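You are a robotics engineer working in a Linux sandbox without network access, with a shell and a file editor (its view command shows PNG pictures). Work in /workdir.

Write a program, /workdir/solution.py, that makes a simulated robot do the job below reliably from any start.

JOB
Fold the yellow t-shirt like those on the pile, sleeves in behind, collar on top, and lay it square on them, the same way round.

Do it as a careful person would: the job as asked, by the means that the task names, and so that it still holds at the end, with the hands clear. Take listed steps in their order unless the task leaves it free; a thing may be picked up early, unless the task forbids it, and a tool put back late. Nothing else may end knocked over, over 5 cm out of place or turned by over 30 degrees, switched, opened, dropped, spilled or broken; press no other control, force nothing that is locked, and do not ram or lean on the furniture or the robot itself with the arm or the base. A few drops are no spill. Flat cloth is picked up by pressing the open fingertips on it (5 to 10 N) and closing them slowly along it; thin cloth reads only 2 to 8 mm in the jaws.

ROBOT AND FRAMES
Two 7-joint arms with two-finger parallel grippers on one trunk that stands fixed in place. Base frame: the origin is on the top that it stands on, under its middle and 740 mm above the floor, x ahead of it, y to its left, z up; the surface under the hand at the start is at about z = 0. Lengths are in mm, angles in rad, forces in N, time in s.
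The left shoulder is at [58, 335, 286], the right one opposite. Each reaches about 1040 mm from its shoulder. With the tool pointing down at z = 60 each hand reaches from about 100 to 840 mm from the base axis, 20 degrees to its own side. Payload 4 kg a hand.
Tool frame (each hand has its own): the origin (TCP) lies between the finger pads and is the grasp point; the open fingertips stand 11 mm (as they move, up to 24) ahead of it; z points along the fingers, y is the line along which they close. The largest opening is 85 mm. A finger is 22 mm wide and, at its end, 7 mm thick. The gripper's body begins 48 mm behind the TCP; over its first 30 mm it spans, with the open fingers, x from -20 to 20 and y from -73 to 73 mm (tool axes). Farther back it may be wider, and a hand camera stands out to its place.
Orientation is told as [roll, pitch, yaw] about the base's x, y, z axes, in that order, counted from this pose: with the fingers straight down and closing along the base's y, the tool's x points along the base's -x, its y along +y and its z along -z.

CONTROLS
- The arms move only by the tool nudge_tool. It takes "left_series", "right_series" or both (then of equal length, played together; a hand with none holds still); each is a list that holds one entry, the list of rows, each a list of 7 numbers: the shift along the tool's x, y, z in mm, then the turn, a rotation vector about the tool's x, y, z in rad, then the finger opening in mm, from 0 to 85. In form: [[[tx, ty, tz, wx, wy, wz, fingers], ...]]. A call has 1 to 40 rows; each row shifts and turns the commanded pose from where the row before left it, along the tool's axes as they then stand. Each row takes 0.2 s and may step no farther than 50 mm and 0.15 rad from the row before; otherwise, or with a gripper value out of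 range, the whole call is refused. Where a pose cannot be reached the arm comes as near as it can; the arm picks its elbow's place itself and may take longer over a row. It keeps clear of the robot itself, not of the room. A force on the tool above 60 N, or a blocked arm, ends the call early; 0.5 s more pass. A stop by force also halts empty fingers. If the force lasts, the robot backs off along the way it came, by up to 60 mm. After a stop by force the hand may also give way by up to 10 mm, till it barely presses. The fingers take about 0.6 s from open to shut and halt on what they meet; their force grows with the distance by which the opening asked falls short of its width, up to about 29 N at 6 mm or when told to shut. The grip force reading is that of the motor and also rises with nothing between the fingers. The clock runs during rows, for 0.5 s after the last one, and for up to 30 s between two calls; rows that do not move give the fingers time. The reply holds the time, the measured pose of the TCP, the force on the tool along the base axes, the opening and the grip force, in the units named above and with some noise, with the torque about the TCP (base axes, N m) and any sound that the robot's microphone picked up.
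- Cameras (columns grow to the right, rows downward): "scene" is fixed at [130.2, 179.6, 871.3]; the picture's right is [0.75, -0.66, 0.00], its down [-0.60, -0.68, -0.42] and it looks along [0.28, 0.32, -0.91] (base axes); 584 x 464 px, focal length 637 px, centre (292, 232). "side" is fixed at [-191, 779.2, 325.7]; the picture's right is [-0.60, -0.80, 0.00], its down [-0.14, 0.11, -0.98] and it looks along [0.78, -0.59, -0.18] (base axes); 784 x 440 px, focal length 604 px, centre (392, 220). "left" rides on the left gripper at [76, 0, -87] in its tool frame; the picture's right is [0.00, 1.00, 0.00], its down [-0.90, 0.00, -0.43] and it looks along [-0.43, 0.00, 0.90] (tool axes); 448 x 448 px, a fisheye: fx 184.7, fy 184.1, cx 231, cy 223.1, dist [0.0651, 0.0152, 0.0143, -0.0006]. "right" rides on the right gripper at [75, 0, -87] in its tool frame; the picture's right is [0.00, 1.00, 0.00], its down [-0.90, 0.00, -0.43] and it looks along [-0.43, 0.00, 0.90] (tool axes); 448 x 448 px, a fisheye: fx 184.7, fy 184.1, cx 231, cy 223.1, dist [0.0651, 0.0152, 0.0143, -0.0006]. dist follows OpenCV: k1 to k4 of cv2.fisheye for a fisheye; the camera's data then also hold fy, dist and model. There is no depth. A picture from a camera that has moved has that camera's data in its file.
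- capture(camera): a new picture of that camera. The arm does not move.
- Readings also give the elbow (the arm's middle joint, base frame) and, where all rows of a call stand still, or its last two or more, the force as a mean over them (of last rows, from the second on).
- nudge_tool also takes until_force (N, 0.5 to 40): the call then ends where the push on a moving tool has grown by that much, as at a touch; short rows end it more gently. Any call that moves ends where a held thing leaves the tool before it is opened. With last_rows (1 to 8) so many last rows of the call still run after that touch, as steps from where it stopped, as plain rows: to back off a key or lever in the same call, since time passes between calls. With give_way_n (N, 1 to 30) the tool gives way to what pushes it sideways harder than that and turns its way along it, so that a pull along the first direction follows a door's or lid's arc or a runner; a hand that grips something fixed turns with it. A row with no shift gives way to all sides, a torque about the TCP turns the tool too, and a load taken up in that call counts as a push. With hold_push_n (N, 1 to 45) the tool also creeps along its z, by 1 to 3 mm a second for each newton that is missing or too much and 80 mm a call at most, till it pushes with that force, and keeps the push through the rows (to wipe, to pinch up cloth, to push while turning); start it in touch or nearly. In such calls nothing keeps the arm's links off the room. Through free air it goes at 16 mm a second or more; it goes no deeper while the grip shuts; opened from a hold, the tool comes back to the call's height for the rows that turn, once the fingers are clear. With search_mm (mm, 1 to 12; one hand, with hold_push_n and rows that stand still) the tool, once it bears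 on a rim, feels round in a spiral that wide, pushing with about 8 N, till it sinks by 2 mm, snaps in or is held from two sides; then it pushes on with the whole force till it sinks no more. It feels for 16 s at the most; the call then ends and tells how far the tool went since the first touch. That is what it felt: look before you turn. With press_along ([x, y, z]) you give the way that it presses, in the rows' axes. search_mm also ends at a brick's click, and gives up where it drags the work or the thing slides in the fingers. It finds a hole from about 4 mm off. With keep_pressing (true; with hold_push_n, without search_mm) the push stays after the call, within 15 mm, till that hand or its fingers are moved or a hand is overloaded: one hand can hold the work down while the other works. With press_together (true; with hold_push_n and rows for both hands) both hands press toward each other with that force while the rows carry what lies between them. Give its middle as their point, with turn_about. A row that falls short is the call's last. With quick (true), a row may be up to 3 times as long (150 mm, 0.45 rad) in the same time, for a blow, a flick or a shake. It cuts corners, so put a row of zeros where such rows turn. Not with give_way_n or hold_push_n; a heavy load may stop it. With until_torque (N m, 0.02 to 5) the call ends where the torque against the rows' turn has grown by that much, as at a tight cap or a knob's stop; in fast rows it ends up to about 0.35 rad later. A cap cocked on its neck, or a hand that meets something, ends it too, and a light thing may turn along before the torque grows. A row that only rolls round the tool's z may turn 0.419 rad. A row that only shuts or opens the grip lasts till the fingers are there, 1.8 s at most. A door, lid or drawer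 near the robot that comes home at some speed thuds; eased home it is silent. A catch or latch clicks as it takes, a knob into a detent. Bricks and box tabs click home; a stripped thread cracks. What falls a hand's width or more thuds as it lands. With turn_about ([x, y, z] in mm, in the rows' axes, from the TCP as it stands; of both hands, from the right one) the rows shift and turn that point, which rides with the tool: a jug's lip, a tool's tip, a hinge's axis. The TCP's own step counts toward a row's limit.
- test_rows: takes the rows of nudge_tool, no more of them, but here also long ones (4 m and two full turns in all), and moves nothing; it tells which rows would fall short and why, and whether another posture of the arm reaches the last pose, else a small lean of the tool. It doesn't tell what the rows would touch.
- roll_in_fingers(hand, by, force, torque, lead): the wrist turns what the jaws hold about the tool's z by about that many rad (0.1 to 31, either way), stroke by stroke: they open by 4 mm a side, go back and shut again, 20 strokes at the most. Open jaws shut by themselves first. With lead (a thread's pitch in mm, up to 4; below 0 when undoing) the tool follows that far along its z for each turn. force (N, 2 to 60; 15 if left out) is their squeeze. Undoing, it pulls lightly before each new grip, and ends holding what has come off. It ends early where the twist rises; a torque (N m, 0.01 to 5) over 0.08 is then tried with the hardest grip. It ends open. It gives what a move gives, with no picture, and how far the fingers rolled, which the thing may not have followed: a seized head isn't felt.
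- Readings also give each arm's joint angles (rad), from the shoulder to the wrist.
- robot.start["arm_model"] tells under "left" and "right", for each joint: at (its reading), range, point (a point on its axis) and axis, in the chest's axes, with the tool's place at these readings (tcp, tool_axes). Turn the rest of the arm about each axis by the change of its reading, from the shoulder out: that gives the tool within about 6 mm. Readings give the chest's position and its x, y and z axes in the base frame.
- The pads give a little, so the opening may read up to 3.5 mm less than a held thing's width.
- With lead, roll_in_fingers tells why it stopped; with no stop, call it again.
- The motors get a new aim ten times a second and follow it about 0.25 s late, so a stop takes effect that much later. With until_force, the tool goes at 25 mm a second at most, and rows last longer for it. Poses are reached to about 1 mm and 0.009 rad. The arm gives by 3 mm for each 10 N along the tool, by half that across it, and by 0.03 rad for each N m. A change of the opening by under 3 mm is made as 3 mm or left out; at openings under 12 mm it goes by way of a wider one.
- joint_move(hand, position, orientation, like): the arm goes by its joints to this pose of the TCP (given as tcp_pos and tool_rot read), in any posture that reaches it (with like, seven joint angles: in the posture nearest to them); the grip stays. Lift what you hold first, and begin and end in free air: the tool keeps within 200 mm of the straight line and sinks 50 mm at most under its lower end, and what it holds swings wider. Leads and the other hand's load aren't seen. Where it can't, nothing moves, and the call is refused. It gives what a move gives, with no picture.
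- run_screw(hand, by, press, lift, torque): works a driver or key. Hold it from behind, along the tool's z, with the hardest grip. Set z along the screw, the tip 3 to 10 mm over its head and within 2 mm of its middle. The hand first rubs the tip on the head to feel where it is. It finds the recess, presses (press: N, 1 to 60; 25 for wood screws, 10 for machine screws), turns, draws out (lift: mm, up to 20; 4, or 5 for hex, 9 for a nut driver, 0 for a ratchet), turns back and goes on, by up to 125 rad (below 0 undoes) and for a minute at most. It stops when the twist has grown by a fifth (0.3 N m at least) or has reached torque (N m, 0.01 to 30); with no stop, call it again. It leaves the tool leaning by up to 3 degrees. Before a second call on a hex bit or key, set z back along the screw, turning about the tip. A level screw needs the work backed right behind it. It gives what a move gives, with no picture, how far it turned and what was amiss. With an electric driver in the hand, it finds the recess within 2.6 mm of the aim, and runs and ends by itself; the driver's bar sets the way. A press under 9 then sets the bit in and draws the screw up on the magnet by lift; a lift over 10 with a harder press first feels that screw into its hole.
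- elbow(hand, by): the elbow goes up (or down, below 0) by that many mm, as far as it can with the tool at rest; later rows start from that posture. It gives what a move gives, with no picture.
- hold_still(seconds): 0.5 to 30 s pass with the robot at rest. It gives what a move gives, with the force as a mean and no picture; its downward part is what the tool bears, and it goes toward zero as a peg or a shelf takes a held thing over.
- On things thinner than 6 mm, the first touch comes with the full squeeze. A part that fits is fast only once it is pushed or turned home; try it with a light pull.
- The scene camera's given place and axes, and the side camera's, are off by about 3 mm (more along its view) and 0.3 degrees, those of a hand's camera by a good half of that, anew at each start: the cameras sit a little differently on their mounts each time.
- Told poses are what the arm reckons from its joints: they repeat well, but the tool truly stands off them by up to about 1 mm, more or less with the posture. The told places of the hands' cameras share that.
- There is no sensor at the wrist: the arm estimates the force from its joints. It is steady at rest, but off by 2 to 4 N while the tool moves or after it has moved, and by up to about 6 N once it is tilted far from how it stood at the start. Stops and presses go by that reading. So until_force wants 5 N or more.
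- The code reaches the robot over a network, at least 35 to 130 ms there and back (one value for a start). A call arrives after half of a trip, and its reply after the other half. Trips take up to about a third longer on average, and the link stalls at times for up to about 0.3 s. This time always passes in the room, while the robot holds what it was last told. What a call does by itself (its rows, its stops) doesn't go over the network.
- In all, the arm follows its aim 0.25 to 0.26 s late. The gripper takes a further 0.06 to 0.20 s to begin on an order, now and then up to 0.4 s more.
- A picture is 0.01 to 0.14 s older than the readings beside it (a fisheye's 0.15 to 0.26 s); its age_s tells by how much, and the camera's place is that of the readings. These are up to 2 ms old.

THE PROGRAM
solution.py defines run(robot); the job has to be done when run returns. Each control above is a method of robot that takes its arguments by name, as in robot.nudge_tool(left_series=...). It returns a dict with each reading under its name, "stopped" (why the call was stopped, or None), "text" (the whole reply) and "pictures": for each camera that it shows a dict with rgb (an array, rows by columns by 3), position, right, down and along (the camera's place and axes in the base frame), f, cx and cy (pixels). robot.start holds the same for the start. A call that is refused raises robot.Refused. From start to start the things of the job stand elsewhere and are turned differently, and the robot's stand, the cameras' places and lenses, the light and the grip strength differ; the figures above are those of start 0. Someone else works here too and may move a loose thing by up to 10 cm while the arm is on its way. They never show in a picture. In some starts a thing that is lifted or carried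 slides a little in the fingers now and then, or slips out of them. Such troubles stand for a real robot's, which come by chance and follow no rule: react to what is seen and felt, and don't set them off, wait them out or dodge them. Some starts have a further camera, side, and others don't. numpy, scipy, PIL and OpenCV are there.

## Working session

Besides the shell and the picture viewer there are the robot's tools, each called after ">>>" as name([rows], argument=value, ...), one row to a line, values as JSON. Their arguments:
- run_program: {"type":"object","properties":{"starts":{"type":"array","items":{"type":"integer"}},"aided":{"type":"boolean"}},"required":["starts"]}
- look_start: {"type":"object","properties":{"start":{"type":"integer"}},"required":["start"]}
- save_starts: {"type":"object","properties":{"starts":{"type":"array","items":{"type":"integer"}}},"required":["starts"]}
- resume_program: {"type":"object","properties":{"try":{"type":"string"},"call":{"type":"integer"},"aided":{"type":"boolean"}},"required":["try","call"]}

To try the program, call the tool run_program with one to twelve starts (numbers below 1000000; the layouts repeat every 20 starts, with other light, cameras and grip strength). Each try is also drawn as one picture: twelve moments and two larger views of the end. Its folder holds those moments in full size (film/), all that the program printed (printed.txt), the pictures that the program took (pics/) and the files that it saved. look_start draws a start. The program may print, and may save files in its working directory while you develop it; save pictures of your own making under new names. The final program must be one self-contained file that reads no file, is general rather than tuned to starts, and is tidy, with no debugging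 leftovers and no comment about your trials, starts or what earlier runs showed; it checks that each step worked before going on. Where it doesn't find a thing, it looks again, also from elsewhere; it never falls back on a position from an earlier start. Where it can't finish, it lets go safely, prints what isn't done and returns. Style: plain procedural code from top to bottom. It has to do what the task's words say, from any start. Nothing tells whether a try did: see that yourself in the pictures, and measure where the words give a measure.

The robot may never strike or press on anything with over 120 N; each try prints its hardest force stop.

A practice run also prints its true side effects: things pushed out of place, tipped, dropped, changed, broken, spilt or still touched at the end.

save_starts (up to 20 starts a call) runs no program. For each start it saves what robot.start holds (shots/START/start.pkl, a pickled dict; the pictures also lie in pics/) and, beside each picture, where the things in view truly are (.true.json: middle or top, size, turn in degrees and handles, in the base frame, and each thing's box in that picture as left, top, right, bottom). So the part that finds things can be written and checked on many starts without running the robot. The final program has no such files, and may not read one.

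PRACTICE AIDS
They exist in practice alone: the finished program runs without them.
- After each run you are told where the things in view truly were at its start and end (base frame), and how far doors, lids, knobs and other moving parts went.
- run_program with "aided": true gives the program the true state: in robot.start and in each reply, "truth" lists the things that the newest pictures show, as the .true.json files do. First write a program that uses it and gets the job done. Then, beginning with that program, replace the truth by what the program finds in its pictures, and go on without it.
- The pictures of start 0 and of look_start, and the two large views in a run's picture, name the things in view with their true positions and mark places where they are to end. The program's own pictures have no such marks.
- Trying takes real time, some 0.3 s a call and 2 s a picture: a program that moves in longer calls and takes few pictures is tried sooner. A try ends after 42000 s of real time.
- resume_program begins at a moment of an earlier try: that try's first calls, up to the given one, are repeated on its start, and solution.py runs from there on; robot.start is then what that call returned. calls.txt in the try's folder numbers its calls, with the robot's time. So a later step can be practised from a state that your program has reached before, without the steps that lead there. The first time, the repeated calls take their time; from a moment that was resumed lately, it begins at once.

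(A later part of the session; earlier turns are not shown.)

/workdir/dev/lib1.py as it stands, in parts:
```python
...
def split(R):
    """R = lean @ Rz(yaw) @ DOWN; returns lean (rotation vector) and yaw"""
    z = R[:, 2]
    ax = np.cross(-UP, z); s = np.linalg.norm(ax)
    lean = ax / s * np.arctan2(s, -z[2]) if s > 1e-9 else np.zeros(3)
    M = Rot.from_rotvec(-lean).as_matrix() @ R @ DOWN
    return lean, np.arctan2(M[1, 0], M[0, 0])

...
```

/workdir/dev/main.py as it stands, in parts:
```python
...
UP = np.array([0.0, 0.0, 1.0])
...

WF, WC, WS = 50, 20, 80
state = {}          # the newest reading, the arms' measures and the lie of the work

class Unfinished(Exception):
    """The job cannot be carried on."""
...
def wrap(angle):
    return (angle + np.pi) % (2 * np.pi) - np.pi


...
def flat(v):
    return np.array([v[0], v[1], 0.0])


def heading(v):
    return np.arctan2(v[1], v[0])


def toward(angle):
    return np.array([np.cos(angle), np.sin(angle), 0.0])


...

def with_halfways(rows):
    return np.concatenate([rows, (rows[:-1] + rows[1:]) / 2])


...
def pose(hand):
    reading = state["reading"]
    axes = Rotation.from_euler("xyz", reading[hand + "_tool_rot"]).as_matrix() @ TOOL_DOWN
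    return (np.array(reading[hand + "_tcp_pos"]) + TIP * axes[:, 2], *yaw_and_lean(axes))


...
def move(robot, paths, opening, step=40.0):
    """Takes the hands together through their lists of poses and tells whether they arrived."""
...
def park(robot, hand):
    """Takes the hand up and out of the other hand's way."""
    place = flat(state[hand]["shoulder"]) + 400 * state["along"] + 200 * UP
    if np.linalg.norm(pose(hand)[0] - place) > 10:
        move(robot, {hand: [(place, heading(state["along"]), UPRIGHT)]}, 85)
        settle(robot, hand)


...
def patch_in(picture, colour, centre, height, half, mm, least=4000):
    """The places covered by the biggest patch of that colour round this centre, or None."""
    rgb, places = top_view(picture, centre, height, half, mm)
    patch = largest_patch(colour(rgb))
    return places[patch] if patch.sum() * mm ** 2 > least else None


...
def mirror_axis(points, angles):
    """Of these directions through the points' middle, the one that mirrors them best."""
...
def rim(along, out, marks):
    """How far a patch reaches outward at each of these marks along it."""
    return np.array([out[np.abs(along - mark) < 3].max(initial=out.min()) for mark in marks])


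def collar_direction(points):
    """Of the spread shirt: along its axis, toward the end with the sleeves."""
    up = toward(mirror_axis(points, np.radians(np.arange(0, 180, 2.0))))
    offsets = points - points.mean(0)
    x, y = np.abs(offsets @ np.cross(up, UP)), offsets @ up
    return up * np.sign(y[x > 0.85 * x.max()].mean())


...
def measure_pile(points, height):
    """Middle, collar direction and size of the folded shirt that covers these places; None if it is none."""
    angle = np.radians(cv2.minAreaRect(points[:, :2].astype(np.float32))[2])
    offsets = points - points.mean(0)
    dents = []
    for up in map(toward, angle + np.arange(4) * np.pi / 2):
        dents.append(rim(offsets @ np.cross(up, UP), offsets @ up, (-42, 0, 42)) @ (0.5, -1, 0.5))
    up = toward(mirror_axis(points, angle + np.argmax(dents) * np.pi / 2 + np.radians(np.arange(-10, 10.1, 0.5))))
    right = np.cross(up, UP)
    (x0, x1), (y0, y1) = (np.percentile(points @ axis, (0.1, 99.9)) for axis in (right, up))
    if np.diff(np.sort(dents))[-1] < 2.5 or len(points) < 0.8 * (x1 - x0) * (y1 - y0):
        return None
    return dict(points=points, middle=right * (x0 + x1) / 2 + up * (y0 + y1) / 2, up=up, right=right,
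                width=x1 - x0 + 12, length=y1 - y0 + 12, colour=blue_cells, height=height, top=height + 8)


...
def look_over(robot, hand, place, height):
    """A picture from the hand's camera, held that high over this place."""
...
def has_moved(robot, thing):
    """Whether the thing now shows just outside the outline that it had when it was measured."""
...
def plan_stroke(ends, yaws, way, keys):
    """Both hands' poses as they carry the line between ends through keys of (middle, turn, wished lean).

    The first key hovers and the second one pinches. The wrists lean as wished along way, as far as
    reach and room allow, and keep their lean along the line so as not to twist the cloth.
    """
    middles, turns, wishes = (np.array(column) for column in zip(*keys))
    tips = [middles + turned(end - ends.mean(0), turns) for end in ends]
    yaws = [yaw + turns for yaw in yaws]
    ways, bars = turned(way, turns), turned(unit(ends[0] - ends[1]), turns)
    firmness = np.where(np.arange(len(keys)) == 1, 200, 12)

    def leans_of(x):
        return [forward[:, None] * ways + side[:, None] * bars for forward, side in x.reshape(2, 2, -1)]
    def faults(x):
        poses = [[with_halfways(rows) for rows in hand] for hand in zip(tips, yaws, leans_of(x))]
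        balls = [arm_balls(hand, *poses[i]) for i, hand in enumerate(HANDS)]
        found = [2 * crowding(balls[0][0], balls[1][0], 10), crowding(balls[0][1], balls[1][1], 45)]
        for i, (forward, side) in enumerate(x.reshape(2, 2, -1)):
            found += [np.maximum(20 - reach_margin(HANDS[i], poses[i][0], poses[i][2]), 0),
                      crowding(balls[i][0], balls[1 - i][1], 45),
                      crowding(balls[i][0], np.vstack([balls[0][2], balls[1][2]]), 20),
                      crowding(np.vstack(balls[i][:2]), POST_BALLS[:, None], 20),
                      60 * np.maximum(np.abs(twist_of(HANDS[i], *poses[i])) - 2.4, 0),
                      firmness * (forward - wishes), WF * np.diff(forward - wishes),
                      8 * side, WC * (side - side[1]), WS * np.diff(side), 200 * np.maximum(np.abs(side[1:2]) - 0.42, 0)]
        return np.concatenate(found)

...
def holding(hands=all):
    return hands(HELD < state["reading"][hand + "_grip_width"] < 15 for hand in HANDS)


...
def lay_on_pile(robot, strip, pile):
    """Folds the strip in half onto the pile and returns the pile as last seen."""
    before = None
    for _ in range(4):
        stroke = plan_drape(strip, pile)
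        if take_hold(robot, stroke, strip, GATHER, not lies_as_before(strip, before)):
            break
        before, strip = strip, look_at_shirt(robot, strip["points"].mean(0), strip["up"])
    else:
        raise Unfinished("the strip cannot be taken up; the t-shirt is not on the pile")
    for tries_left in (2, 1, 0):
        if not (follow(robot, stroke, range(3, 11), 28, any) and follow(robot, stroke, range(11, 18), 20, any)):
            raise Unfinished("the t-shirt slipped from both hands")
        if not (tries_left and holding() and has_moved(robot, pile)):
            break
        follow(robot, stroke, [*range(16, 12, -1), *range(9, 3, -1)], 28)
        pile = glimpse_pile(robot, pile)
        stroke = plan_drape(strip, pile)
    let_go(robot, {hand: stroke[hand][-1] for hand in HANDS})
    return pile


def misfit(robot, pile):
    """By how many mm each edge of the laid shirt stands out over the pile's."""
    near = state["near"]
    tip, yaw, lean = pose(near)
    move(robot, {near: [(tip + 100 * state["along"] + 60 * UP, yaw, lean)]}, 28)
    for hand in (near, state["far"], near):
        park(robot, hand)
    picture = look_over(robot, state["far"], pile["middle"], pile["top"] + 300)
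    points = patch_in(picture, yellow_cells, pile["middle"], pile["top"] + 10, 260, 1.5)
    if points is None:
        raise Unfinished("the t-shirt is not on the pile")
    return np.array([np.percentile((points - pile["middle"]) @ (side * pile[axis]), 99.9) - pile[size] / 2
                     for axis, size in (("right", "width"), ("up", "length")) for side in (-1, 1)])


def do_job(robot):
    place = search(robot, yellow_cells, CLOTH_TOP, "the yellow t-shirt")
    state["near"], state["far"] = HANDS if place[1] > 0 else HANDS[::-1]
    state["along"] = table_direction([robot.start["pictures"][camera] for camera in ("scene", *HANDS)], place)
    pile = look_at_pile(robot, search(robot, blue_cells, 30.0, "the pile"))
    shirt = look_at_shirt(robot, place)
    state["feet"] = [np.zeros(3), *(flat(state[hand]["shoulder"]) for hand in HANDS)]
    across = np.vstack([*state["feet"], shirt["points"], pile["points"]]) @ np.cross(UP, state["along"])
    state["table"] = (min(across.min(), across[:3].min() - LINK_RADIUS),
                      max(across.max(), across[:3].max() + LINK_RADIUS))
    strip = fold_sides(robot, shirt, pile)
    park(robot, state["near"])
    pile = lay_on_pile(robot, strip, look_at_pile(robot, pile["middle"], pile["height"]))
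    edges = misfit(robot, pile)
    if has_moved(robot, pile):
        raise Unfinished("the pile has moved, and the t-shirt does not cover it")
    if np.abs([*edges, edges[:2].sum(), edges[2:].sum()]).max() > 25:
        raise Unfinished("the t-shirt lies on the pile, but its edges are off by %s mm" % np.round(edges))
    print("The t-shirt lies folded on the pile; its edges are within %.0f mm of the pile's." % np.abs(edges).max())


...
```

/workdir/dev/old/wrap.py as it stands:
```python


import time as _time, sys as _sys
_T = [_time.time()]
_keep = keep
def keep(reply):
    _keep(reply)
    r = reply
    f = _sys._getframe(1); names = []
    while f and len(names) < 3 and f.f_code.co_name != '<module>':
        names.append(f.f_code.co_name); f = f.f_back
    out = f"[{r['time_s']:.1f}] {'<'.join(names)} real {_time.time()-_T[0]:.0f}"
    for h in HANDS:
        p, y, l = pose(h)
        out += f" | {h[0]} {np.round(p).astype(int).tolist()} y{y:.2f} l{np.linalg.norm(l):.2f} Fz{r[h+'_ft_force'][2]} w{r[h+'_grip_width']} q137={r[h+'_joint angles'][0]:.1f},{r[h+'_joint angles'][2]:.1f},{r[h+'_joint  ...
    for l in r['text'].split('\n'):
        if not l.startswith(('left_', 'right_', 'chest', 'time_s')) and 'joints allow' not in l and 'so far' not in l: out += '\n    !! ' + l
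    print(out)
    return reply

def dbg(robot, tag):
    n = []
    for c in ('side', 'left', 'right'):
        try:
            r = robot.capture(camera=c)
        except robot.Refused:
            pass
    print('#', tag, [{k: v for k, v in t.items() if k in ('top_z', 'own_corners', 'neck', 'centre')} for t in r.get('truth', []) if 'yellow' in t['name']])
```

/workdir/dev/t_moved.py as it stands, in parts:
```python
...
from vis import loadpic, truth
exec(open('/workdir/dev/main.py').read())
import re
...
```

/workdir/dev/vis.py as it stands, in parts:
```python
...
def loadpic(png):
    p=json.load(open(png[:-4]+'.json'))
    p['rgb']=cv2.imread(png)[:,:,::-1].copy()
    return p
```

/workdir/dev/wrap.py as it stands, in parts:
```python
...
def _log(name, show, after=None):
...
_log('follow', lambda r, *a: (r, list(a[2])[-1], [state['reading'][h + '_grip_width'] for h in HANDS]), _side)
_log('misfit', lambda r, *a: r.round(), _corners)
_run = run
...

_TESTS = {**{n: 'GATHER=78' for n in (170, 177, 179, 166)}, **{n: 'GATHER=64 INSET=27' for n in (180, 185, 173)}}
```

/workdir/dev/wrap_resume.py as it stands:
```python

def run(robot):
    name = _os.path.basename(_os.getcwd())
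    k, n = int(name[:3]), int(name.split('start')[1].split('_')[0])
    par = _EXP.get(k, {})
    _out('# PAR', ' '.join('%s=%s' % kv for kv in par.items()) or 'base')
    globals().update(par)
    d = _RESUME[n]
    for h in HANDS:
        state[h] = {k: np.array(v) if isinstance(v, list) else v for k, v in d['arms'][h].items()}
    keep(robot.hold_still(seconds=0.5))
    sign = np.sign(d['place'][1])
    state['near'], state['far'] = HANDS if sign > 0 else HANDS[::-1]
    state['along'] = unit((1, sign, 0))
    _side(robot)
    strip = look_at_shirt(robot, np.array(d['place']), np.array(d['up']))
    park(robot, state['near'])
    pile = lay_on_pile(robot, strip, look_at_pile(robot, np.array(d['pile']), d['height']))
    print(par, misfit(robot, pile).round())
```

```bash
cd /workdir; cat > dev/t_neat.py <<'E'
import sys, glob, os, re, cv2, numpy as np
sys.path.insert(0,'/workdir/dev')
from vis import loadpic
import main as b
for d in sorted(glob.glob('runs/01[45]_*')+glob.glob('runs/02[0-9]_*')):
    if not os.path.exists(d+'/log.txt'): continue
    log=open(d+'/log.txt').read()
    if '# misfit' not in log: continue
    m=re.findall(r'# (?:look_at|glimpse)_pile middle \[(.*?)\] dir (\S+) size (\S+) (\S+) top (\S+)',log)[-1]
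    c=b.flat(np.array(m[0].split(),float)); up=b.toward(np.radians(float(m[1])+90)); r=np.cross(up,b.UP); top=float(m[4])
    best=None
    for f in sorted(glob.glob(d+'/pics/*_[lr]*.png'))[-7:]:
        p=loadpic(f); dd=np.linalg.norm(b.flat(p['position'])-c)
        if p['position'][2]>300 and (best is None or dd<best[0]-2): best=(dd,p)
    p=best[1]
    P=b.patch_in(p,b.yellow_cells,c,top+10,260,1.0)
    if P is None: print(d,'none'); continue
    x,y=(P-c)@r,(P-c)@up
    fill=len(P)/np.ptp(x)/np.ptp(y)
    laid=b.measure_pile(P,top+10)
    marks=np.arange(-60,61,2.); tops=b.rim(x,y,marks)
    marks=np.arange(-25,26,2.); dent=[b.rim(x,y,(k-42,k,k+42))@(0.5,-1,0.5) for k in marks]
    mn=[min(b.rim(x,y,(k-42,k+42)))-b.rim(x,y,(k,))[0] for k in marks]
    print(d[5:],'off %3.0f'%best[0],'fill %.2f'%fill,'notch %.0f at %.0f'%(max(mn),marks[np.argmax(mn)]),'pile-like',None if laid is None else '%.0f'%np.degrees(b.wrap(b.heading(laid['up'])-b.heading(up))),re.findall(r'# misfit (.*)',log)[-1])
E
python dev/t_neat.py; python dev/final.py f.png 015_start148 015_start159 015_start146 015_start140
```

```text
014_start120 off   3 fill 0.84 notch 9 at 17 pile-like None [ 8.  1.  3. -1.]
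014_start123 off   1 fill 0.85 notch 10 at 3 pile-like -1 [3. 8. 2. 3.]
014_start124 off   1 fill 0.84 notch 8 at -13 pile-like 2 [ 9.  4. -2.  9.]
014_start125 off   1 fill 0.83 notch 12 at 19 pile-like 2 [12.  5.  1.  4.]
014_start126 off  60 fill 0.83 notch 14 at 5 pile-like 1 [  4.   1. -24.   3.]
014_start127 off   1 fill 0.89 notch 10 at 7 pile-like 1 [ 0. -4. -2.  6.]
014_start129 off   1 fill 0.86 notch 6 at -13 pile-like 2 [ 9.  0.  1. -2.]
014_start130 off   1 fill 0.85 notch 9 at 7 pile-like 6 [16.  1.  2.  2.]
014_start134 off   1 fill 0.85 notch 8 at 13 pile-like -3 [-4.  8. -7. 13.]
014_start136 off   0 fill 0.39 notch 0 at -25 pile-like None [  7. -29.  -2.  25.]
015_start140 off   1 fill 0.80 notch 5 at 25 pile-like None [24.  9.  3.  9.]
015_start143 off   2 fill 0.89 notch 10 at -9 pile-like -0 [ 9. -8.  1.  3.]
015_start145 off   1 fill 0.84 notch 12 at -3 pile-like -1 [ 7.  5.  4. -0.]
015_start146 off   2 fill 0.81 notch 12 at 3 pile-like 2 [17. -4. -4.  6.]
015_start148 off   1 fill 0.73 notch 9 at 15 pile-like None [15. -0.  3.  4.]
015_start154 off   1 fill 0.87 notch 7 at -1 pile-like -0 [ 3. -1. -0.  3.]
015_start156 off   2 fill 0.86 notch 9 at 5 pile-like 1 [-1.  3.  1.  1.]
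015_start157 off   3 fill 0.82 notch 6 at -17 pile-like 7 [16.  0.  2. 13.]
015_start158 off   2 fill 0.86 notch 9 at -5 pile-like -1 [ 3.  9. -0.  3.]
015_start159 off   1 fill 0.75 notch -4 at 11 pile-like None [ 2. 16. 10. 14.]
015_start163 off   1 fill 0.86 notch 11 at 9 pile-like 0 [5. 9. 1. 4.]
020_start160 off   2 fill 0.83 notch 8 at 7 pile-like None [10.  5.  5. -1.]
020_start165 off   1 fill 0.87 notch 12 at 7 pile-like 1 [-1. -6. -4. 10.]
020_start166 off   1 fill 0.89 notch 12 at -7 pile-like 0 [ -2. -11.  -2.   7.]
020_start169 off   1 fill 0.83 notch 7 at 3 pile-like 4 [13.  2.  0.  3.]
020_start170 off   2 fill 0.90 notch 10 at 9 pile-like -0 [-6. -1. -2.  4.]
020_start171 off   1 fill 0.62 notch -27 at -15 pile-like None [ 28. -14.  27. -18.]
020_start173 off   1 fill 0.86 notch 11 at 9 pile-like -1 [-4.  5. -2.  5.]
020_start174 off   1 fill 0.81 notch 8 at -5 pile-like 2 [17.  4.  2. -1.]
020_start177 off   2 fill 0.88 notch 9 at -17 pile-like 3 [  6. -10.  -6.   5.]
020_start179 off   2 fill 0.87 notch 8 at -9 pile-like 2 [-2. -4.  3.  2.]
020_start180 off   2 fill 0.85 notch 9 at 11 pile-like -1 [-5. -1.  8.  1.]
020_start185 off   1 fill 0.84 notch 10 at 15 pile-like 0 [ 3. 13. -5.  6.]
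015_start148 L+9 R+3 T+7 B+8  175x193 f0.82 a-2
015_start159 L+7 R+18 T+15 B+18  188x211 f0.75 a-12
015_start146 L+29 R-6 T+13 B-2  185x189 f0.83 a1
015_start140 L+20 R+10 T+10 B+16  192x204 f0.81 a-4
```

View /workdir/pics/f.png

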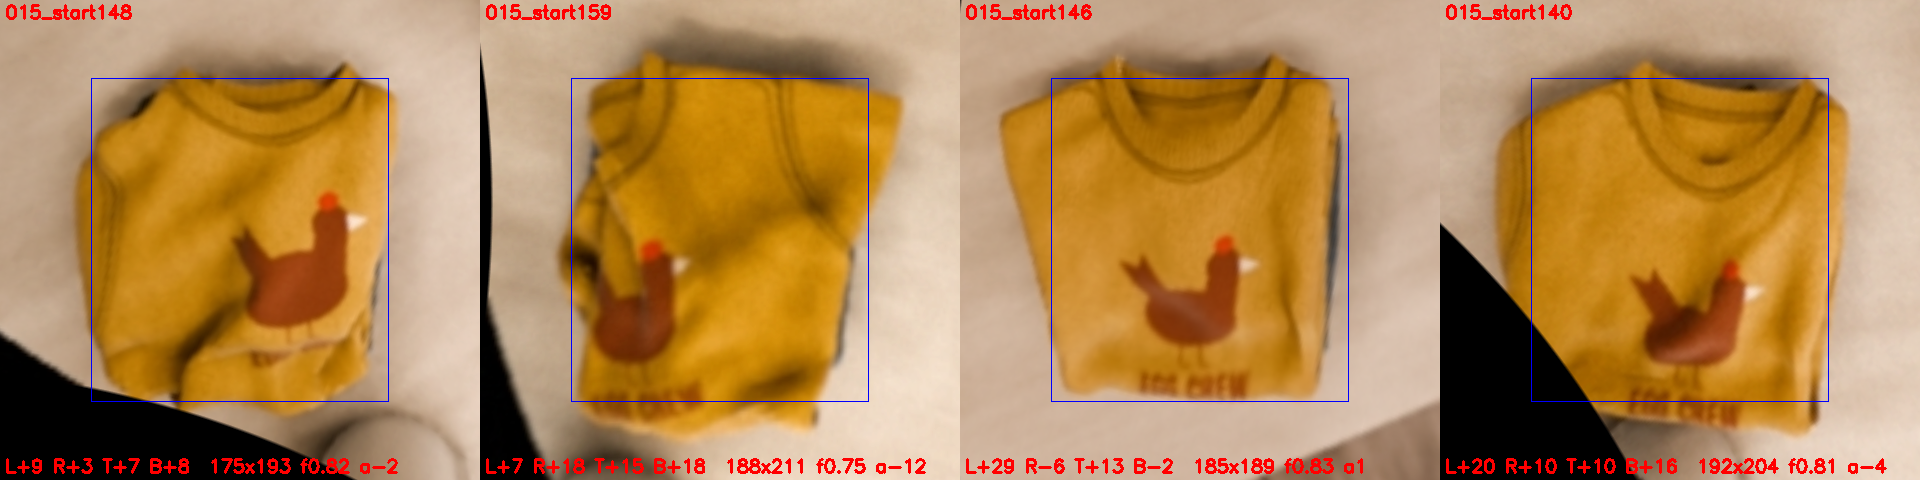

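```bash
cd /workdir; python - <<'E'
s=open('dev/main.py').read()
s=s.replace("WF, WC, WS = 50, 20, 80\n","")
old=s[s.index("                      firmness * (forward - wishes), WF"):s.index("        return np.concatenate(found)")]
s=s.replace(old,'''                      firmness * (forward - wishes), 50 * np.diff(forward - wishes),
                      8 * side, 20 * (side - side[1]), 80 * np.diff(side), [200 * max(abs(side[1]) - 0.42, 0)]]
''')
s=s.replace('''    The first key hovers and the second one pinches. The wrists lean as wished along way, as far as
    reach and room allow, and keep their lean along the line so as not to twist the cloth.
''','''    The first key hovers and the second one pinches. The wrists lean as wished along way, as far as
    reach and room allow. Any other lean changes gently, so that the hands neither meet nor twist the cloth.
''')
s=s.replace('''def with_halfways(rows):
''','''def with_halfways(rows):
''')
s=s.replace('''    for tries_left in (2, 1, 0):
''','''    for may_repeat in (True, False):
''').replace("if not (tries_left and holding()","if not (may_repeat and holding()")
# collar dent shared by the pile's measure and the last check
s=s.replace('''def collar_direction(points):''','''def neck_dent(x, y, middle=0.0):
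    """How deeply the outline dips between the collar's tips, if the neck is there."""
    return rim(x, y, middle + np.array([-42, 0, 42])) @ (0.5, -1, 0.5)


def collar_direction(points):''')
s=s.replace('''    dents = []
    for up in map(toward, angle + np.arange(4) * np.pi / 2):
        dents.append(rim(offsets @ np.cross(up, UP), offsets @ up, (-42, 0, 42)) @ (0.5, -1, 0.5))
''','''    dents = [neck_dent(offsets @ np.cross(up, UP), offsets @ up) for up in map(toward, angle + np.arange(4) * np.pi / 2)]
''')
a=s.index("def misfit("); b=s.index("def do_job(")
s=s[:a]+'''def inspect(robot, pile):
    """Clears the hands, checks the laid shirt and returns by how many mm each edge stands out over the pile's."""
    near = state["near"]
    tip, yaw, lean = pose(near)
    move(robot, {near: [(tip + 100 * state["along"] + 60 * UP, yaw, lean)]}, 28)
    for hand in (near, state["far"], near):
        park(robot, hand)
    picture = look_over(robot, state["far"], pile["middle"], pile["top"] + 300)
    points = patch_in(picture, yellow_cells, pile["middle"], pile["top"] + 10, 260, 1.0)
    if points is None or has_moved(robot, pile):
        raise Unfinished("the t-shirt does not cover the pile")
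    x, y = ((points - pile["middle"]) @ pile[axis] for axis in ("right", "up"))
    edges = np.array([np.percentile(side * offsets, 99.9) - pile[size] / 2
                      for offsets, size in ((x, "width"), (y, "length")) for side in (-1, 1)])
    if np.abs([*edges, edges[:2].sum(), edges[2:].sum()]).max() > 25:
        raise Unfinished("the t-shirt lies on the pile, but its edges are off by %s mm" % np.round(edges))
    if len(points) < 0.78 * np.ptp(x) * np.ptp(y):
        raise Unfinished("the t-shirt lies on the pile, but it is not square")
    if max(neck_dent(x, y, middle) for middle in range(-20, 21, 4)) < 3:
        raise Unfinished("the t-shirt lies on the pile, but its collar is not in the middle")
    return edges


'''+s[b:]
a=s.index("    edges = misfit(robot, pile)"); b=s.index('    print("The t-shirt lies folded')
s=s[:a]+"    edges = inspect(robot, pile)\n"+s[b:]
open('dev/main.py','w').write(s)
w=open('dev/wrap.py').read()
w=w.replace("_log('misfit',","_log('inspect',")
w=w[:w.index("_TESTS = ")]+"_TESTS = {}\n"
open('dev/wrap.py','w').write(w)
E
sed -i 's/misfit(/inspect(/' dev/wrap_resume.py; awk 'length>120{print FILENAME": "FNR": "length}' dev/main.py; grep -n misfit dev/*.py | grep -v old | cut -c1-120
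```

```text
dev/main.py: 381: 121
dev/flap2.py:12:    mi=[i for i,l in enumerate(L) if l.startswith('# misfit')]
dev/flaps.py:6:        if l.startswith('# misfit'): tag='end'
dev/t_neat.py:8:    if '# misfit' not in log: continue
dev/t_neat.py:24:    print(d[5:],'off %3.0f'%best[0],'fill %.2f'%fill,'notch %.0f at %.0f'%(max(mn),marks[np.argmax(mn)]
```

```bash
cd /workdir; python - <<'E'
s=open('dev/main.py').read()
s=s.replace('''    dents = [neck_dent(offsets @ np.cross(up, UP), offsets @ up) for up in map(toward, angle + np.arange(4) * np.pi / 2)]
    up = toward(mirror_axis(points, angle + np.argmax(dents) * np.pi / 2 + np.radians(np.arange(-10, 10.1, 0.5))))
''','''    dents = [neck_dent(offsets @ np.cross(up, UP), offsets @ up) for up in map(toward, angles)]
    up = toward(mirror_axis(points, angles[np.argmax(dents)] + np.radians(np.arange(-10, 10.1, 0.5))))
''')
s=s.replace("    angle = np.radians(cv2.minAreaRect(points[:, :2].astype(np.float32))[2])\n","    angles = np.radians(cv2.minAreaRect(points[:, :2].astype(np.float32))[2] + 90 * np.arange(4))\n")
open('dev/main.py','w').write(s)
E
sed -i "s/l.startswith('# misfit')/l.startswith(('# misfit','# inspect'))/" dev/flap2.py
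sed -i "s/if '# misfit' not in log/if '# misfit' not in log and '# inspect' not in log/; s/r'# misfit (.\*)'/r'# (?:misfit|inspect) (.*)'/" dev/t_neat.py
awk 'length>120{print FILENAME": "FNR": "length}' dev/main.py; python dev/t_neat.py | tail -3; python dev/t_all.py 11 14; cat dev/main.py dev/wrap.py > solution.py; python -c "import ast;ast.parse(open('/workdir/solution.py').read())"
```

```text
020_start179 off   2 fill 0.87 notch 8 at -9 pile-like 2 [-2. -4.  3.  2.]
020_start180 off   2 fill 0.85 notch 9 at 11 pile-like -1 [-5. -1.  8.  1.]
020_start185 off   1 fill 0.84 notch 10 at 15 pile-like 0 [ 3. 13. -5.  6.]
11 14.6s hands   9 arms  61 | pinch 0.43 hang fw -0.04 sd 0.46 end fw  0.26 sd 0.44 reach  56 post 115 dl 0.14 db 0.24 | pinch 0.24 hang fw  0.10 sd 0.19 end fw  0.54 sd 0.12 reach  18 post  54 dl 0.16 db 0.33
14 11.6s hands   9 arms  75 | pinch 0.43 hang fw  0.03 sd 0.44 end fw  0.37 sd 0.40 reach 101 post  71 dl 0.15 db 0.28 | pinch 0.24 hang fw  0.14 sd 0.25 end fw -0.51 sd 0.01 reach  18 post  17 dl 0.19 db 0.46
```

>>> run_program(starts=[191,211,194,214,204,195,198,193,200,209,190,197], aided=false)

```text
start 191: the program ran to its end; ended at 179 s after 109 calls; force stops 0; side effects: none; picture: runs/021_start191/film.png
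truly, at the start (base frame, mm): yellow t-shirt middle [372.0, -218.0, 2.0], its own corners (two of the hem, then the upper outer ends) [[588.0, -149.0, 2.0], [369.0, 8.0, 4.0], [151.0, -167.0, 3.0], [490.0, -412.0, 3.0]], the middle of its top edge [278.0, -349.0, 2.0], 100% lying open; folded blue t-shirt middle [199.0, 93.0, 30.0], turned 129.0 degrees; folded green t-shirt middle [191.0, 90.0, 10.0], turned 126.0 degrees
truly, at the end (base frame, mm): yellow t-shirt middle [204.0, 94.0, 53.0], its own corners (two of the hem, then the upper outer ends) [[186.0, 15.0, 48.0], [135.0, 62.0, 50.0], [196.0, 46.0, 50.0], [150.0, 78.0, 53.0]], the middle of its top edge [123.0, 48.0, 41.0], 30% lying open; folded blue t-shirt middle [199.0, 93.0, 30.0], turned 129.0 degrees; folded green t-shirt middle [191.0, 90.0, 10.0], turned 126.0 degrees
The t-shirt lies folded on the pile; its edges are within 7 mm of the pile's.

start 211: the program ran to its end; ended at 178 s after 110 calls; force stops 0; side effects: none; picture: runs/021_start211/film.png
truly, at the start (base frame, mm): yellow t-shirt middle [372.0, -218.0, 2.0], its own corners (two of the hem, then the upper outer ends) [[588.0, -149.0, 2.0], [369.0, 8.0, 4.0], [151.0, -167.0, 3.0], [490.0, -412.0, 3.0]], the middle of its top edge [278.0, -349.0, 2.0], 100% lying open; folded blue t-shirt middle [199.0, 93.0, 30.0], turned 129.0 degrees; folded green t-shirt middle [191.0, 90.0, 10.0], turned 126.0 degrees
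truly, at the end (base frame, mm): yellow t-shirt middle [204.0, 93.0, 53.0], its own corners (two of the hem, then the upper outer ends) [[176.0, 20.0, 50.0], [134.0, 67.0, 55.0], [175.0, 59.0, 44.0], [147.0, 85.0, 57.0]], the middle of its top edge [138.0, 38.0, 42.0], 28% lying open; folded blue t-shirt middle [199.0, 93.0, 30.0], turned 129.0 degrees; folded green t-shirt middle [191.0, 90.0, 10.0], turned 126.0 degrees
The t-shirt lies folded on the pile; its edges are within 5 mm of the pile's.

start 194: the program ran to its end; ended at 180 s after 110 calls; force stops 0; side effects: none; picture: runs/021_start194/film.png
truly, at the start (base frame, mm): yellow t-shirt middle [303.0, -176.0, 2.0], its own corners (two of the hem, then the upper outer ends) [[529.0, -178.0, 2.0], [371.0, 40.0, 4.0], [109.0, -58.0, 3.0], [354.0, -397.0, 3.0]], the middle of its top edge [172.0, -270.0, 2.0], 100% lying open
truly, at the end (base frame, mm): yellow t-shirt middle [117.0, 153.0, 53.0], its own corners (two of the hem, then the upper outer ends) [[109.0, 74.0, 47.0], [50.0, 116.0, 46.0], [111.0, 96.0, 49.0], [66.0, 132.0, 54.0]], the middle of its top edge [64.0, 79.0, 42.0], 29% lying open; folded blue t-shirt middle [111.0, 145.0, 30.0], turned 143.0 degrees; folded green t-shirt middle [111.0, 132.0, 10.0], turned 141.0 degrees
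The t-shirt lies folded on the pile; its edges are within 5 mm of the pile's.

start 214: the program ran to its end; ended at 181 s after 109 calls; force stops 0; side effects: none; picture: runs/021_start214/film.png
truly, at the start (base frame, mm): yellow t-shirt middle [303.0, -176.0, 2.0], its own corners (two of the hem, then the upper outer ends) [[529.0, -178.0, 2.0], [371.0, 40.0, 4.0], [109.0, -58.0, 3.0], [354.0, -397.0, 3.0]], the middle of its top edge [172.0, -270.0, 2.0], 100% lying open; folded blue t-shirt middle [111.0, 145.0, 30.0], turned 143.0 degrees; folded green t-shirt middle [111.0, 132.0, 10.0], turned 141.0 degrees
truly, at the end (base frame, mm): yellow t-shirt middle [118.0, 150.0, 53.0], its own corners (two of the hem, then the upper outer ends) [[103.0, 86.0, 49.0], [63.0, 117.0, 50.0], [74.0, 123.0, 48.0], [63.0, 111.0, 56.0]], the middle of its top edge [55.0, 84.0, 42.0], 29% lying open; folded blue t-shirt middle [111.0, 145.0, 30.0], turned 143.0 degrees; folded green t-shirt middle [111.0, 132.0, 10.0], turned 141.0 degrees
The t-shirt lies folded on the pile; its edges are within 6 mm of the pile's.

start 204: the program ran to its end; ended at 170 s after 105 calls; force stops 0; side effects: none; picture: runs/021_start204/film.png
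truly, at the start (base frame, mm): yellow t-shirt middle [447.0, -359.0, 2.0], its own corners (two of the hem, then the upper outer ends) [[673.0, -337.0, 2.0], [493.0, -137.0, 4.0], [242.0, -262.0, 3.0], [522.0, -573.0, 3.0]], the middle of its top edge [327.0, -466.0, 2.0], 100% lying open
truly, at the end (base frame, mm): yellow t-shirt middle [189.0, -69.0, 53.0], its own corners (two of the hem, then the upper outer ends) [[171.0, -145.0, 50.0], [134.0, -121.0, 53.0], [202.0, -129.0, 52.0], [140.0, -77.0, 54.0]], the middle of its top edge [133.0, -141.0, 44.0], 28% lying open; folded blue t-shirt middle [185.0, -73.0, 30.0], turned 144.0 degrees; folded green t-shirt middle [185.0, -86.0, 10.0], turned 141.0 degrees
The t-shirt lies folded on the pile; its edges are within 7 mm of the pile's.

start 195: the program ran to its end; ended at 161 s after 103 calls; force stops 0; side effects: none; picture: runs/021_start195/film.png
truly, at the start (base frame, mm): yellow t-shirt middle [457.0, -314.0, 2.0], its own corners (two of the hem, then the upper outer ends) [[679.0, -270.0, 2.0], [480.0, -89.0, 4.0], [244.0, -238.0, 3.0], [553.0, -519.0, 3.0]], the middle of its top edge [349.0, -433.0, 2.0], 100% lying open; folded blue t-shirt middle [224.0, -10.0, 30.0], turned 126.0 degrees; folded green t-shirt middle [215.0, -12.0, 10.0], turned 123.0 degrees
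truly, at the end (base frame, mm): yellow t-shirt middle [234.0, -8.0, 52.0], its own corners (two of the hem, then the upper outer ends) [[198.0, -78.0, 48.0], [164.0, -40.0, 48.0], [240.0, -69.0, 52.0], [189.0, 5.0, 54.0]], the middle of its top edge [156.0, -59.0, 42.0], 27% lying open; folded blue t-shirt middle [224.0, -10.0, 30.0], turned 126.0 degrees; folded green t-shirt middle [215.0, -12.0, 10.0], turned 123.0 degrees
The t-shirt lies folded on the pile; its edges are within 10 mm of the pile's.

start 198: the program ran to its end; ended at 178 s after 111 calls; force stops 0; side effects: none; picture: runs/021_start198/film.png
truly, at the start (base frame, mm): yellow t-shirt middle [555.0, -351.0, 2.0], its own corners (two of the hem, then the upper outer ends) [[780.0, -320.0, 2.0], [592.0, -128.0, 4.0], [347.0, -263.0, 3.0], [639.0, -562.0, 3.0]], the middle of its top edge [440.0, -463.0, 2.0], 100% lying open; folded blue t-shirt middle [249.0, -66.0, 30.0], turned 157.0 degrees; folded green t-shirt middle [253.0, -79.0, 10.0], turned 154.0 degrees
truly, at the end (base frame, mm): yellow t-shirt middle [254.0, -65.0, 54.0], its own corners (two of the hem, then the upper outer ends) [[276.0, -141.0, 49.0], [211.0, -123.0, 51.0], [263.0, -121.0, 45.0], [210.0, -75.0, 55.0]], the middle of its top edge [216.0, -149.0, 40.0], 28% lying open; folded blue t-shirt middle [249.0, -66.0, 30.0], turned 156.0 degrees; folded green t-shirt middle [253.0, -79.0, 10.0], turned 154.0 degrees
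The t-shirt lies folded on the pile; its edges are within 9 mm of the pile's.

start 193: the program ran to its end; ended at 201 s after 117 calls; force stops 0; side effects: none; picture: runs/021_start193/film.png
truly, at the start (base frame, mm): yellow t-shirt middle [457.0, -274.0, 2.0], its own corners (two of the hem, then the upper outer ends) [[682.0, -251.0, 2.0], [501.0, -52.0, 4.0], [252.0, -178.0, 3.0], [533.0, -487.0, 3.0]], the middle of its top edge [338.0, -382.0, 2.0], 100% lying open; folded blue t-shirt middle [250.0, 57.0, 30.0], turned 132.0 degrees; folded green t-shirt middle [244.0, 51.0, 10.0], turned 130.0 degrees
truly, at the end (base frame, mm): yellow t-shirt middle [256.0, 58.0, 53.0], its own corners (two of the hem, then the upper outer ends) [[239.0, -36.0, 47.0], [201.0, 10.0, 52.0], [260.0, -6.0, 49.0], [208.0, 75.0, 55.0]], the middle of its top edge [188.0, -1.0, 47.0], 27% lying open; folded blue t-shirt middle [250.0, 57.0, 30.0], turned 132.0 degrees; folded green t-shirt middle [244.0, 51.0, 10.0], turned 130.0 degrees
The t-shirt lies folded on the pile; its edges are within 7 mm of the pile's.

start 200: the program ran to its end; ended at 186 s after 110 calls; force stops 0; side effects: none; picture: runs/021_start200/film.png
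truly, at the start (base frame, mm): yellow t-shirt middle [484.0, 409.0, 2.0], its own corners (two of the hem, then the upper outer ends) [[426.0, 627.0, 2.0], [258.0, 417.0, 4.0], [422.0, 191.0, 3.0], [683.0, 517.0, 3.0]], the middle of its top edge [610.0, 308.0, 2.0], 100% lying open; folded blue t-shirt middle [147.0, 190.0, 30.0], turned -140.0 degrees; folded green t-shirt middle [152.0, 183.0, 10.0], turned -143.0 degrees
truly, at the end (base frame, mm): yellow t-shirt middle [138.0, 198.0, 54.0], its own corners (two of the hem, then the upper outer ends) [[211.0, 163.0, 52.0], [156.0, 117.0, 47.0], [199.0, 193.0, 55.0], [132.0, 143.0, 55.0]], the middle of its top edge [193.0, 127.0, 42.0], 28% lying open; folded blue t-shirt middle [147.0, 190.0, 30.0], turned -140.0 degrees; folded green t-shirt middle [152.0, 183.0, 10.0], turned -143.0 degrees
The t-shirt lies folded on the pile; its edges are within 10 mm of the pile's.

start 209: the program ran to its end; ended at 182 s after 109 calls; force stops 0; side effects: none; picture: runs/021_start209/film.png
truly, at the start (base frame, mm): yellow t-shirt middle [396.0, 449.0, 2.0], its own corners (two of the hem, then the upper outer ends) [[309.0, 658.0, 2.0], [170.0, 427.0, 4.0], [363.0, 224.0, 3.0], [578.0, 583.0, 3.0]], the middle of its top edge [534.0, 366.0, 2.0], 100% lying open; folded blue t-shirt middle [141.0, 140.0, 30.0], turned -130.0 degrees; folded green t-shirt middle [152.0, 138.0, 10.0], turned -133.0 degrees
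truly, at the end (base frame, mm): yellow t-shirt middle [131.0, 148.0, 52.0], its own corners (two of the hem, then the upper outer ends) [[221.0, 139.0, 47.0], [184.0, 89.0, 49.0], [180.0, 178.0, 50.0], [125.0, 102.0, 53.0]], the middle of its top edge [198.0, 85.0, 45.0], 27% lying open; folded blue t-shirt middle [141.0, 140.0, 30.0], turned -130.0 degrees; folded green t-shirt middle [152.0, 138.0, 10.0], turned -133.0 degrees
The t-shirt lies folded on the pile; its edges are within 7 mm of the pile's.

start 190: the program ran to its end; ended at 178 s after 110 calls; force stops 0; side effects: none; picture: runs/021_start190/film.png
truly, at the start (base frame, mm): yellow t-shirt middle [398.0, 374.0, 2.0], its own corners (two of the hem, then the upper outer ends) [[434.0, 597.0, 2.0], [195.0, 473.0, 4.0], [253.0, 199.0, 3.0], [624.0, 392.0, 3.0]], the middle of its top edge [473.0, 231.0, 2.0], 100% lying open; folded blue t-shirt middle [108.0, 130.0, 30.0], turned -142.0 degrees; folded green t-shirt middle [112.0, 122.0, 10.0], turned -144.0 degrees
truly, at the end (base frame, mm): yellow t-shirt middle [99.0, 136.0, 53.0], its own corners (two of the hem, then the upper outer ends) [[178.0, 103.0, 49.0], [117.0, 56.0, 49.0], [140.0, 128.0, 47.0], [100.0, 81.0, 60.0]], the middle of its top edge [152.0, 65.0, 42.0], 28% lying open; folded blue t-shirt middle [108.0, 130.0, 30.0], turned -142.0 degrees; folded green t-shirt middle [112.0, 122.0, 10.0], turned -144.0 degrees
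The t-shirt lies folded on the pile; its edges are within 4 mm of the pile's.

start 197: the program ran to its end; ended at 174 s after 110 calls; force stops 0; side effects: none; picture: runs/021_start197/film.png
truly, at the start (base frame, mm): yellow t-shirt middle [411.0, 402.0, 2.0], its own corners (two of the hem, then the upper outer ends) [[401.0, 628.0, 2.0], [192.0, 458.0, 4.0], [304.0, 202.0, 3.0], [629.0, 465.0, 3.0]], the middle of its top edge [512.0, 277.0, 2.0], 100% lying open; folded blue t-shirt middle [184.0, 82.0, 30.0], turned -99.0 degrees; folded green t-shirt middle [190.0, 85.0, 10.0], turned -102.0 degrees
truly, at the end (base frame, mm): yellow t-shirt middle [177.0, 89.0, 52.0], its own corners (two of the hem, then the upper outer ends) [[255.0, 130.0, 53.0], [248.0, 27.0, 49.0], [228.0, 100.0, 46.0], [215.0, 61.0, 54.0]], the middle of its top edge [265.0, 74.0, 43.0], 30% lying open; folded blue t-shirt middle [183.0, 82.0, 30.0], turned -99.0 degrees; folded green t-shirt middle [190.0, 85.0, 10.0], turned -102.0 degrees
The t-shirt lies folded on the pile; its edges are within 7 mm of the pile's.
```

```bash
cd /workdir; R=$(ls runs | grep ^021_); python dev/true_outline.py f.png $R | cut -c1-130; grep -c '!!' runs/021_*/log.txt; grep -h '!!' runs/021_*/log.txt | cut -c1-200; grep -E '# (take_hold \(False|has_moved True|follow \(False)' runs/021_*/log.txt; python dev/t_neat.py | grep ^021
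```

```text
start190  L [56 89 94 56 56] R [80 79 82 84 85] | L+22 R+4 T-82 B+6 190x102 
start191  L [72 73 81 87 84] R [  92   85   90   93 -130] | L+6 R+11 T+6 B+12 181x196 
start193  L [68 70 79 85 82] R [74 74 85 93 54] | L+4 R+18 T+5 B+2 185x184 
start194  L [69 73 79 87 87] R [  58   23  -32 -106 -106] | L+6 R+37 T-2 B+42 206x219 
start195  L [72 74 79 85 83] R [  82   68   80 -108 -108] | L+4 R+9 T+2 B+15 176x195 
start197  L [-94 -94 -94 -26  29] R [65 71 78 81 78] | L-21 R-0 T+2 B+1 142x182 
start198  L [73 76 82 90 85] R [ 66  13 -31 -73 -73] | L+10 R-6 T+11 B+27 167x216 
start200  L [85 94 94 -4 -4] R [69 73 79 84 83] | L+13 R+3 T-68 B+14 178x125 
start204  L [74 75 79 83 83] R [ -6 -96 -96 -96 -96] | L+2 R-52 T+7 B+5 113x190 
start209  L [ 40 107 113  40  40] R [74 74 75 75 74] | L+32 R-6 T-78 B+1 189x101 
start211  L [75 73 80 87 89] R [  90   81   87   92 -113] | L+7 R+11 T+4 B+16 181x198 
start214  L [79 81 83 92 93] R [  37  -33 -110 -110 -110] | L+11 R+11 T+9 B+42 186x229 
runs/021_start190/log.txt:2
runs/021_start191/log.txt:0
runs/021_start193/log.txt:0
runs/021_start194/log.txt:1
runs/021_start195/log.txt:0
runs/021_start197/log.txt:0
runs/021_start198/log.txt:0
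runs/021_start200/log.txt:0
runs/021_start204/log.txt:0
runs/021_start209/log.txt:0
runs/021_start211/log.txt:0
runs/021_start214/log.txt:1
    !! [29] stopped in row 2 (left hand): the held thing left the tool; the commanded pose is now the measured one
    !! [176] right hand out of reach, approached as far as the arm can: row 2 (row 2: the arm would meet the robot's body; short by 26.0 mm and 0.035 rad)
    !! [176] left hand out of reach, approached as far as the arm can: row 5 (row 5: the arm would meet the robot's body; short by 25.0 mm and 0.035 rad)
    !! [177] left hand out of reach, approached as far as the arm can: row 4 (row 4: the arm would meet the robot's body; short by 10.0 mm and 0.017 rad)
runs/021_start193/log.txt:# has_moved True
runs/021_start193/log.txt:# take_hold (False, [27.7, 28.4])
021_start190 off   2 fill 0.88 notch 9 at 5 pile-like 1 [0. 2. 4. 1.]
021_start191 off   1 fill 0.85 notch 8 at 15 pile-like 0 [ 6.  3. -6.  7.]
021_start193 off   1 fill 0.83 notch 9 at -5 pile-like 0 [ 3. -6. -7.  7.]
021_start194 off   0 fill 0.84 notch 9 at -1 pile-like 0 [ 5.  2. -0.  0.]
021_start195 off   2 fill 0.89 notch 10 at 3 pile-like 1 [ -1. -10.  -1.   4.]
021_start197 off   1 fill 0.86 notch 9 at -9 pile-like 0 [ 7.  3. -1.  5.]
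021_start198 off   2 fill 0.86 notch 10 at -1 pile-like 1 [ 4. -9. -5.  9.]
021_start200 off   2 fill 0.85 notch 9 at 5 pile-like -2 [-5.  1. 10. -1.]
021_start204 off   2 fill 0.88 notch 9 at -1 pile-like 1 [ 0. -2. -7.  7.]
021_start209 off   2 fill 0.87 notch 9 at 3 pile-like 3 [ 2. -7. -3.  2.]
021_start211 off   1 fill 0.86 notch 11 at -5 pile-like 1 [ 5. -4. -4.  5.]
021_start214 off   2 fill 0.83 notch 7 at 13 pile-like -0 [ 6. -2.  2.  6.]
```

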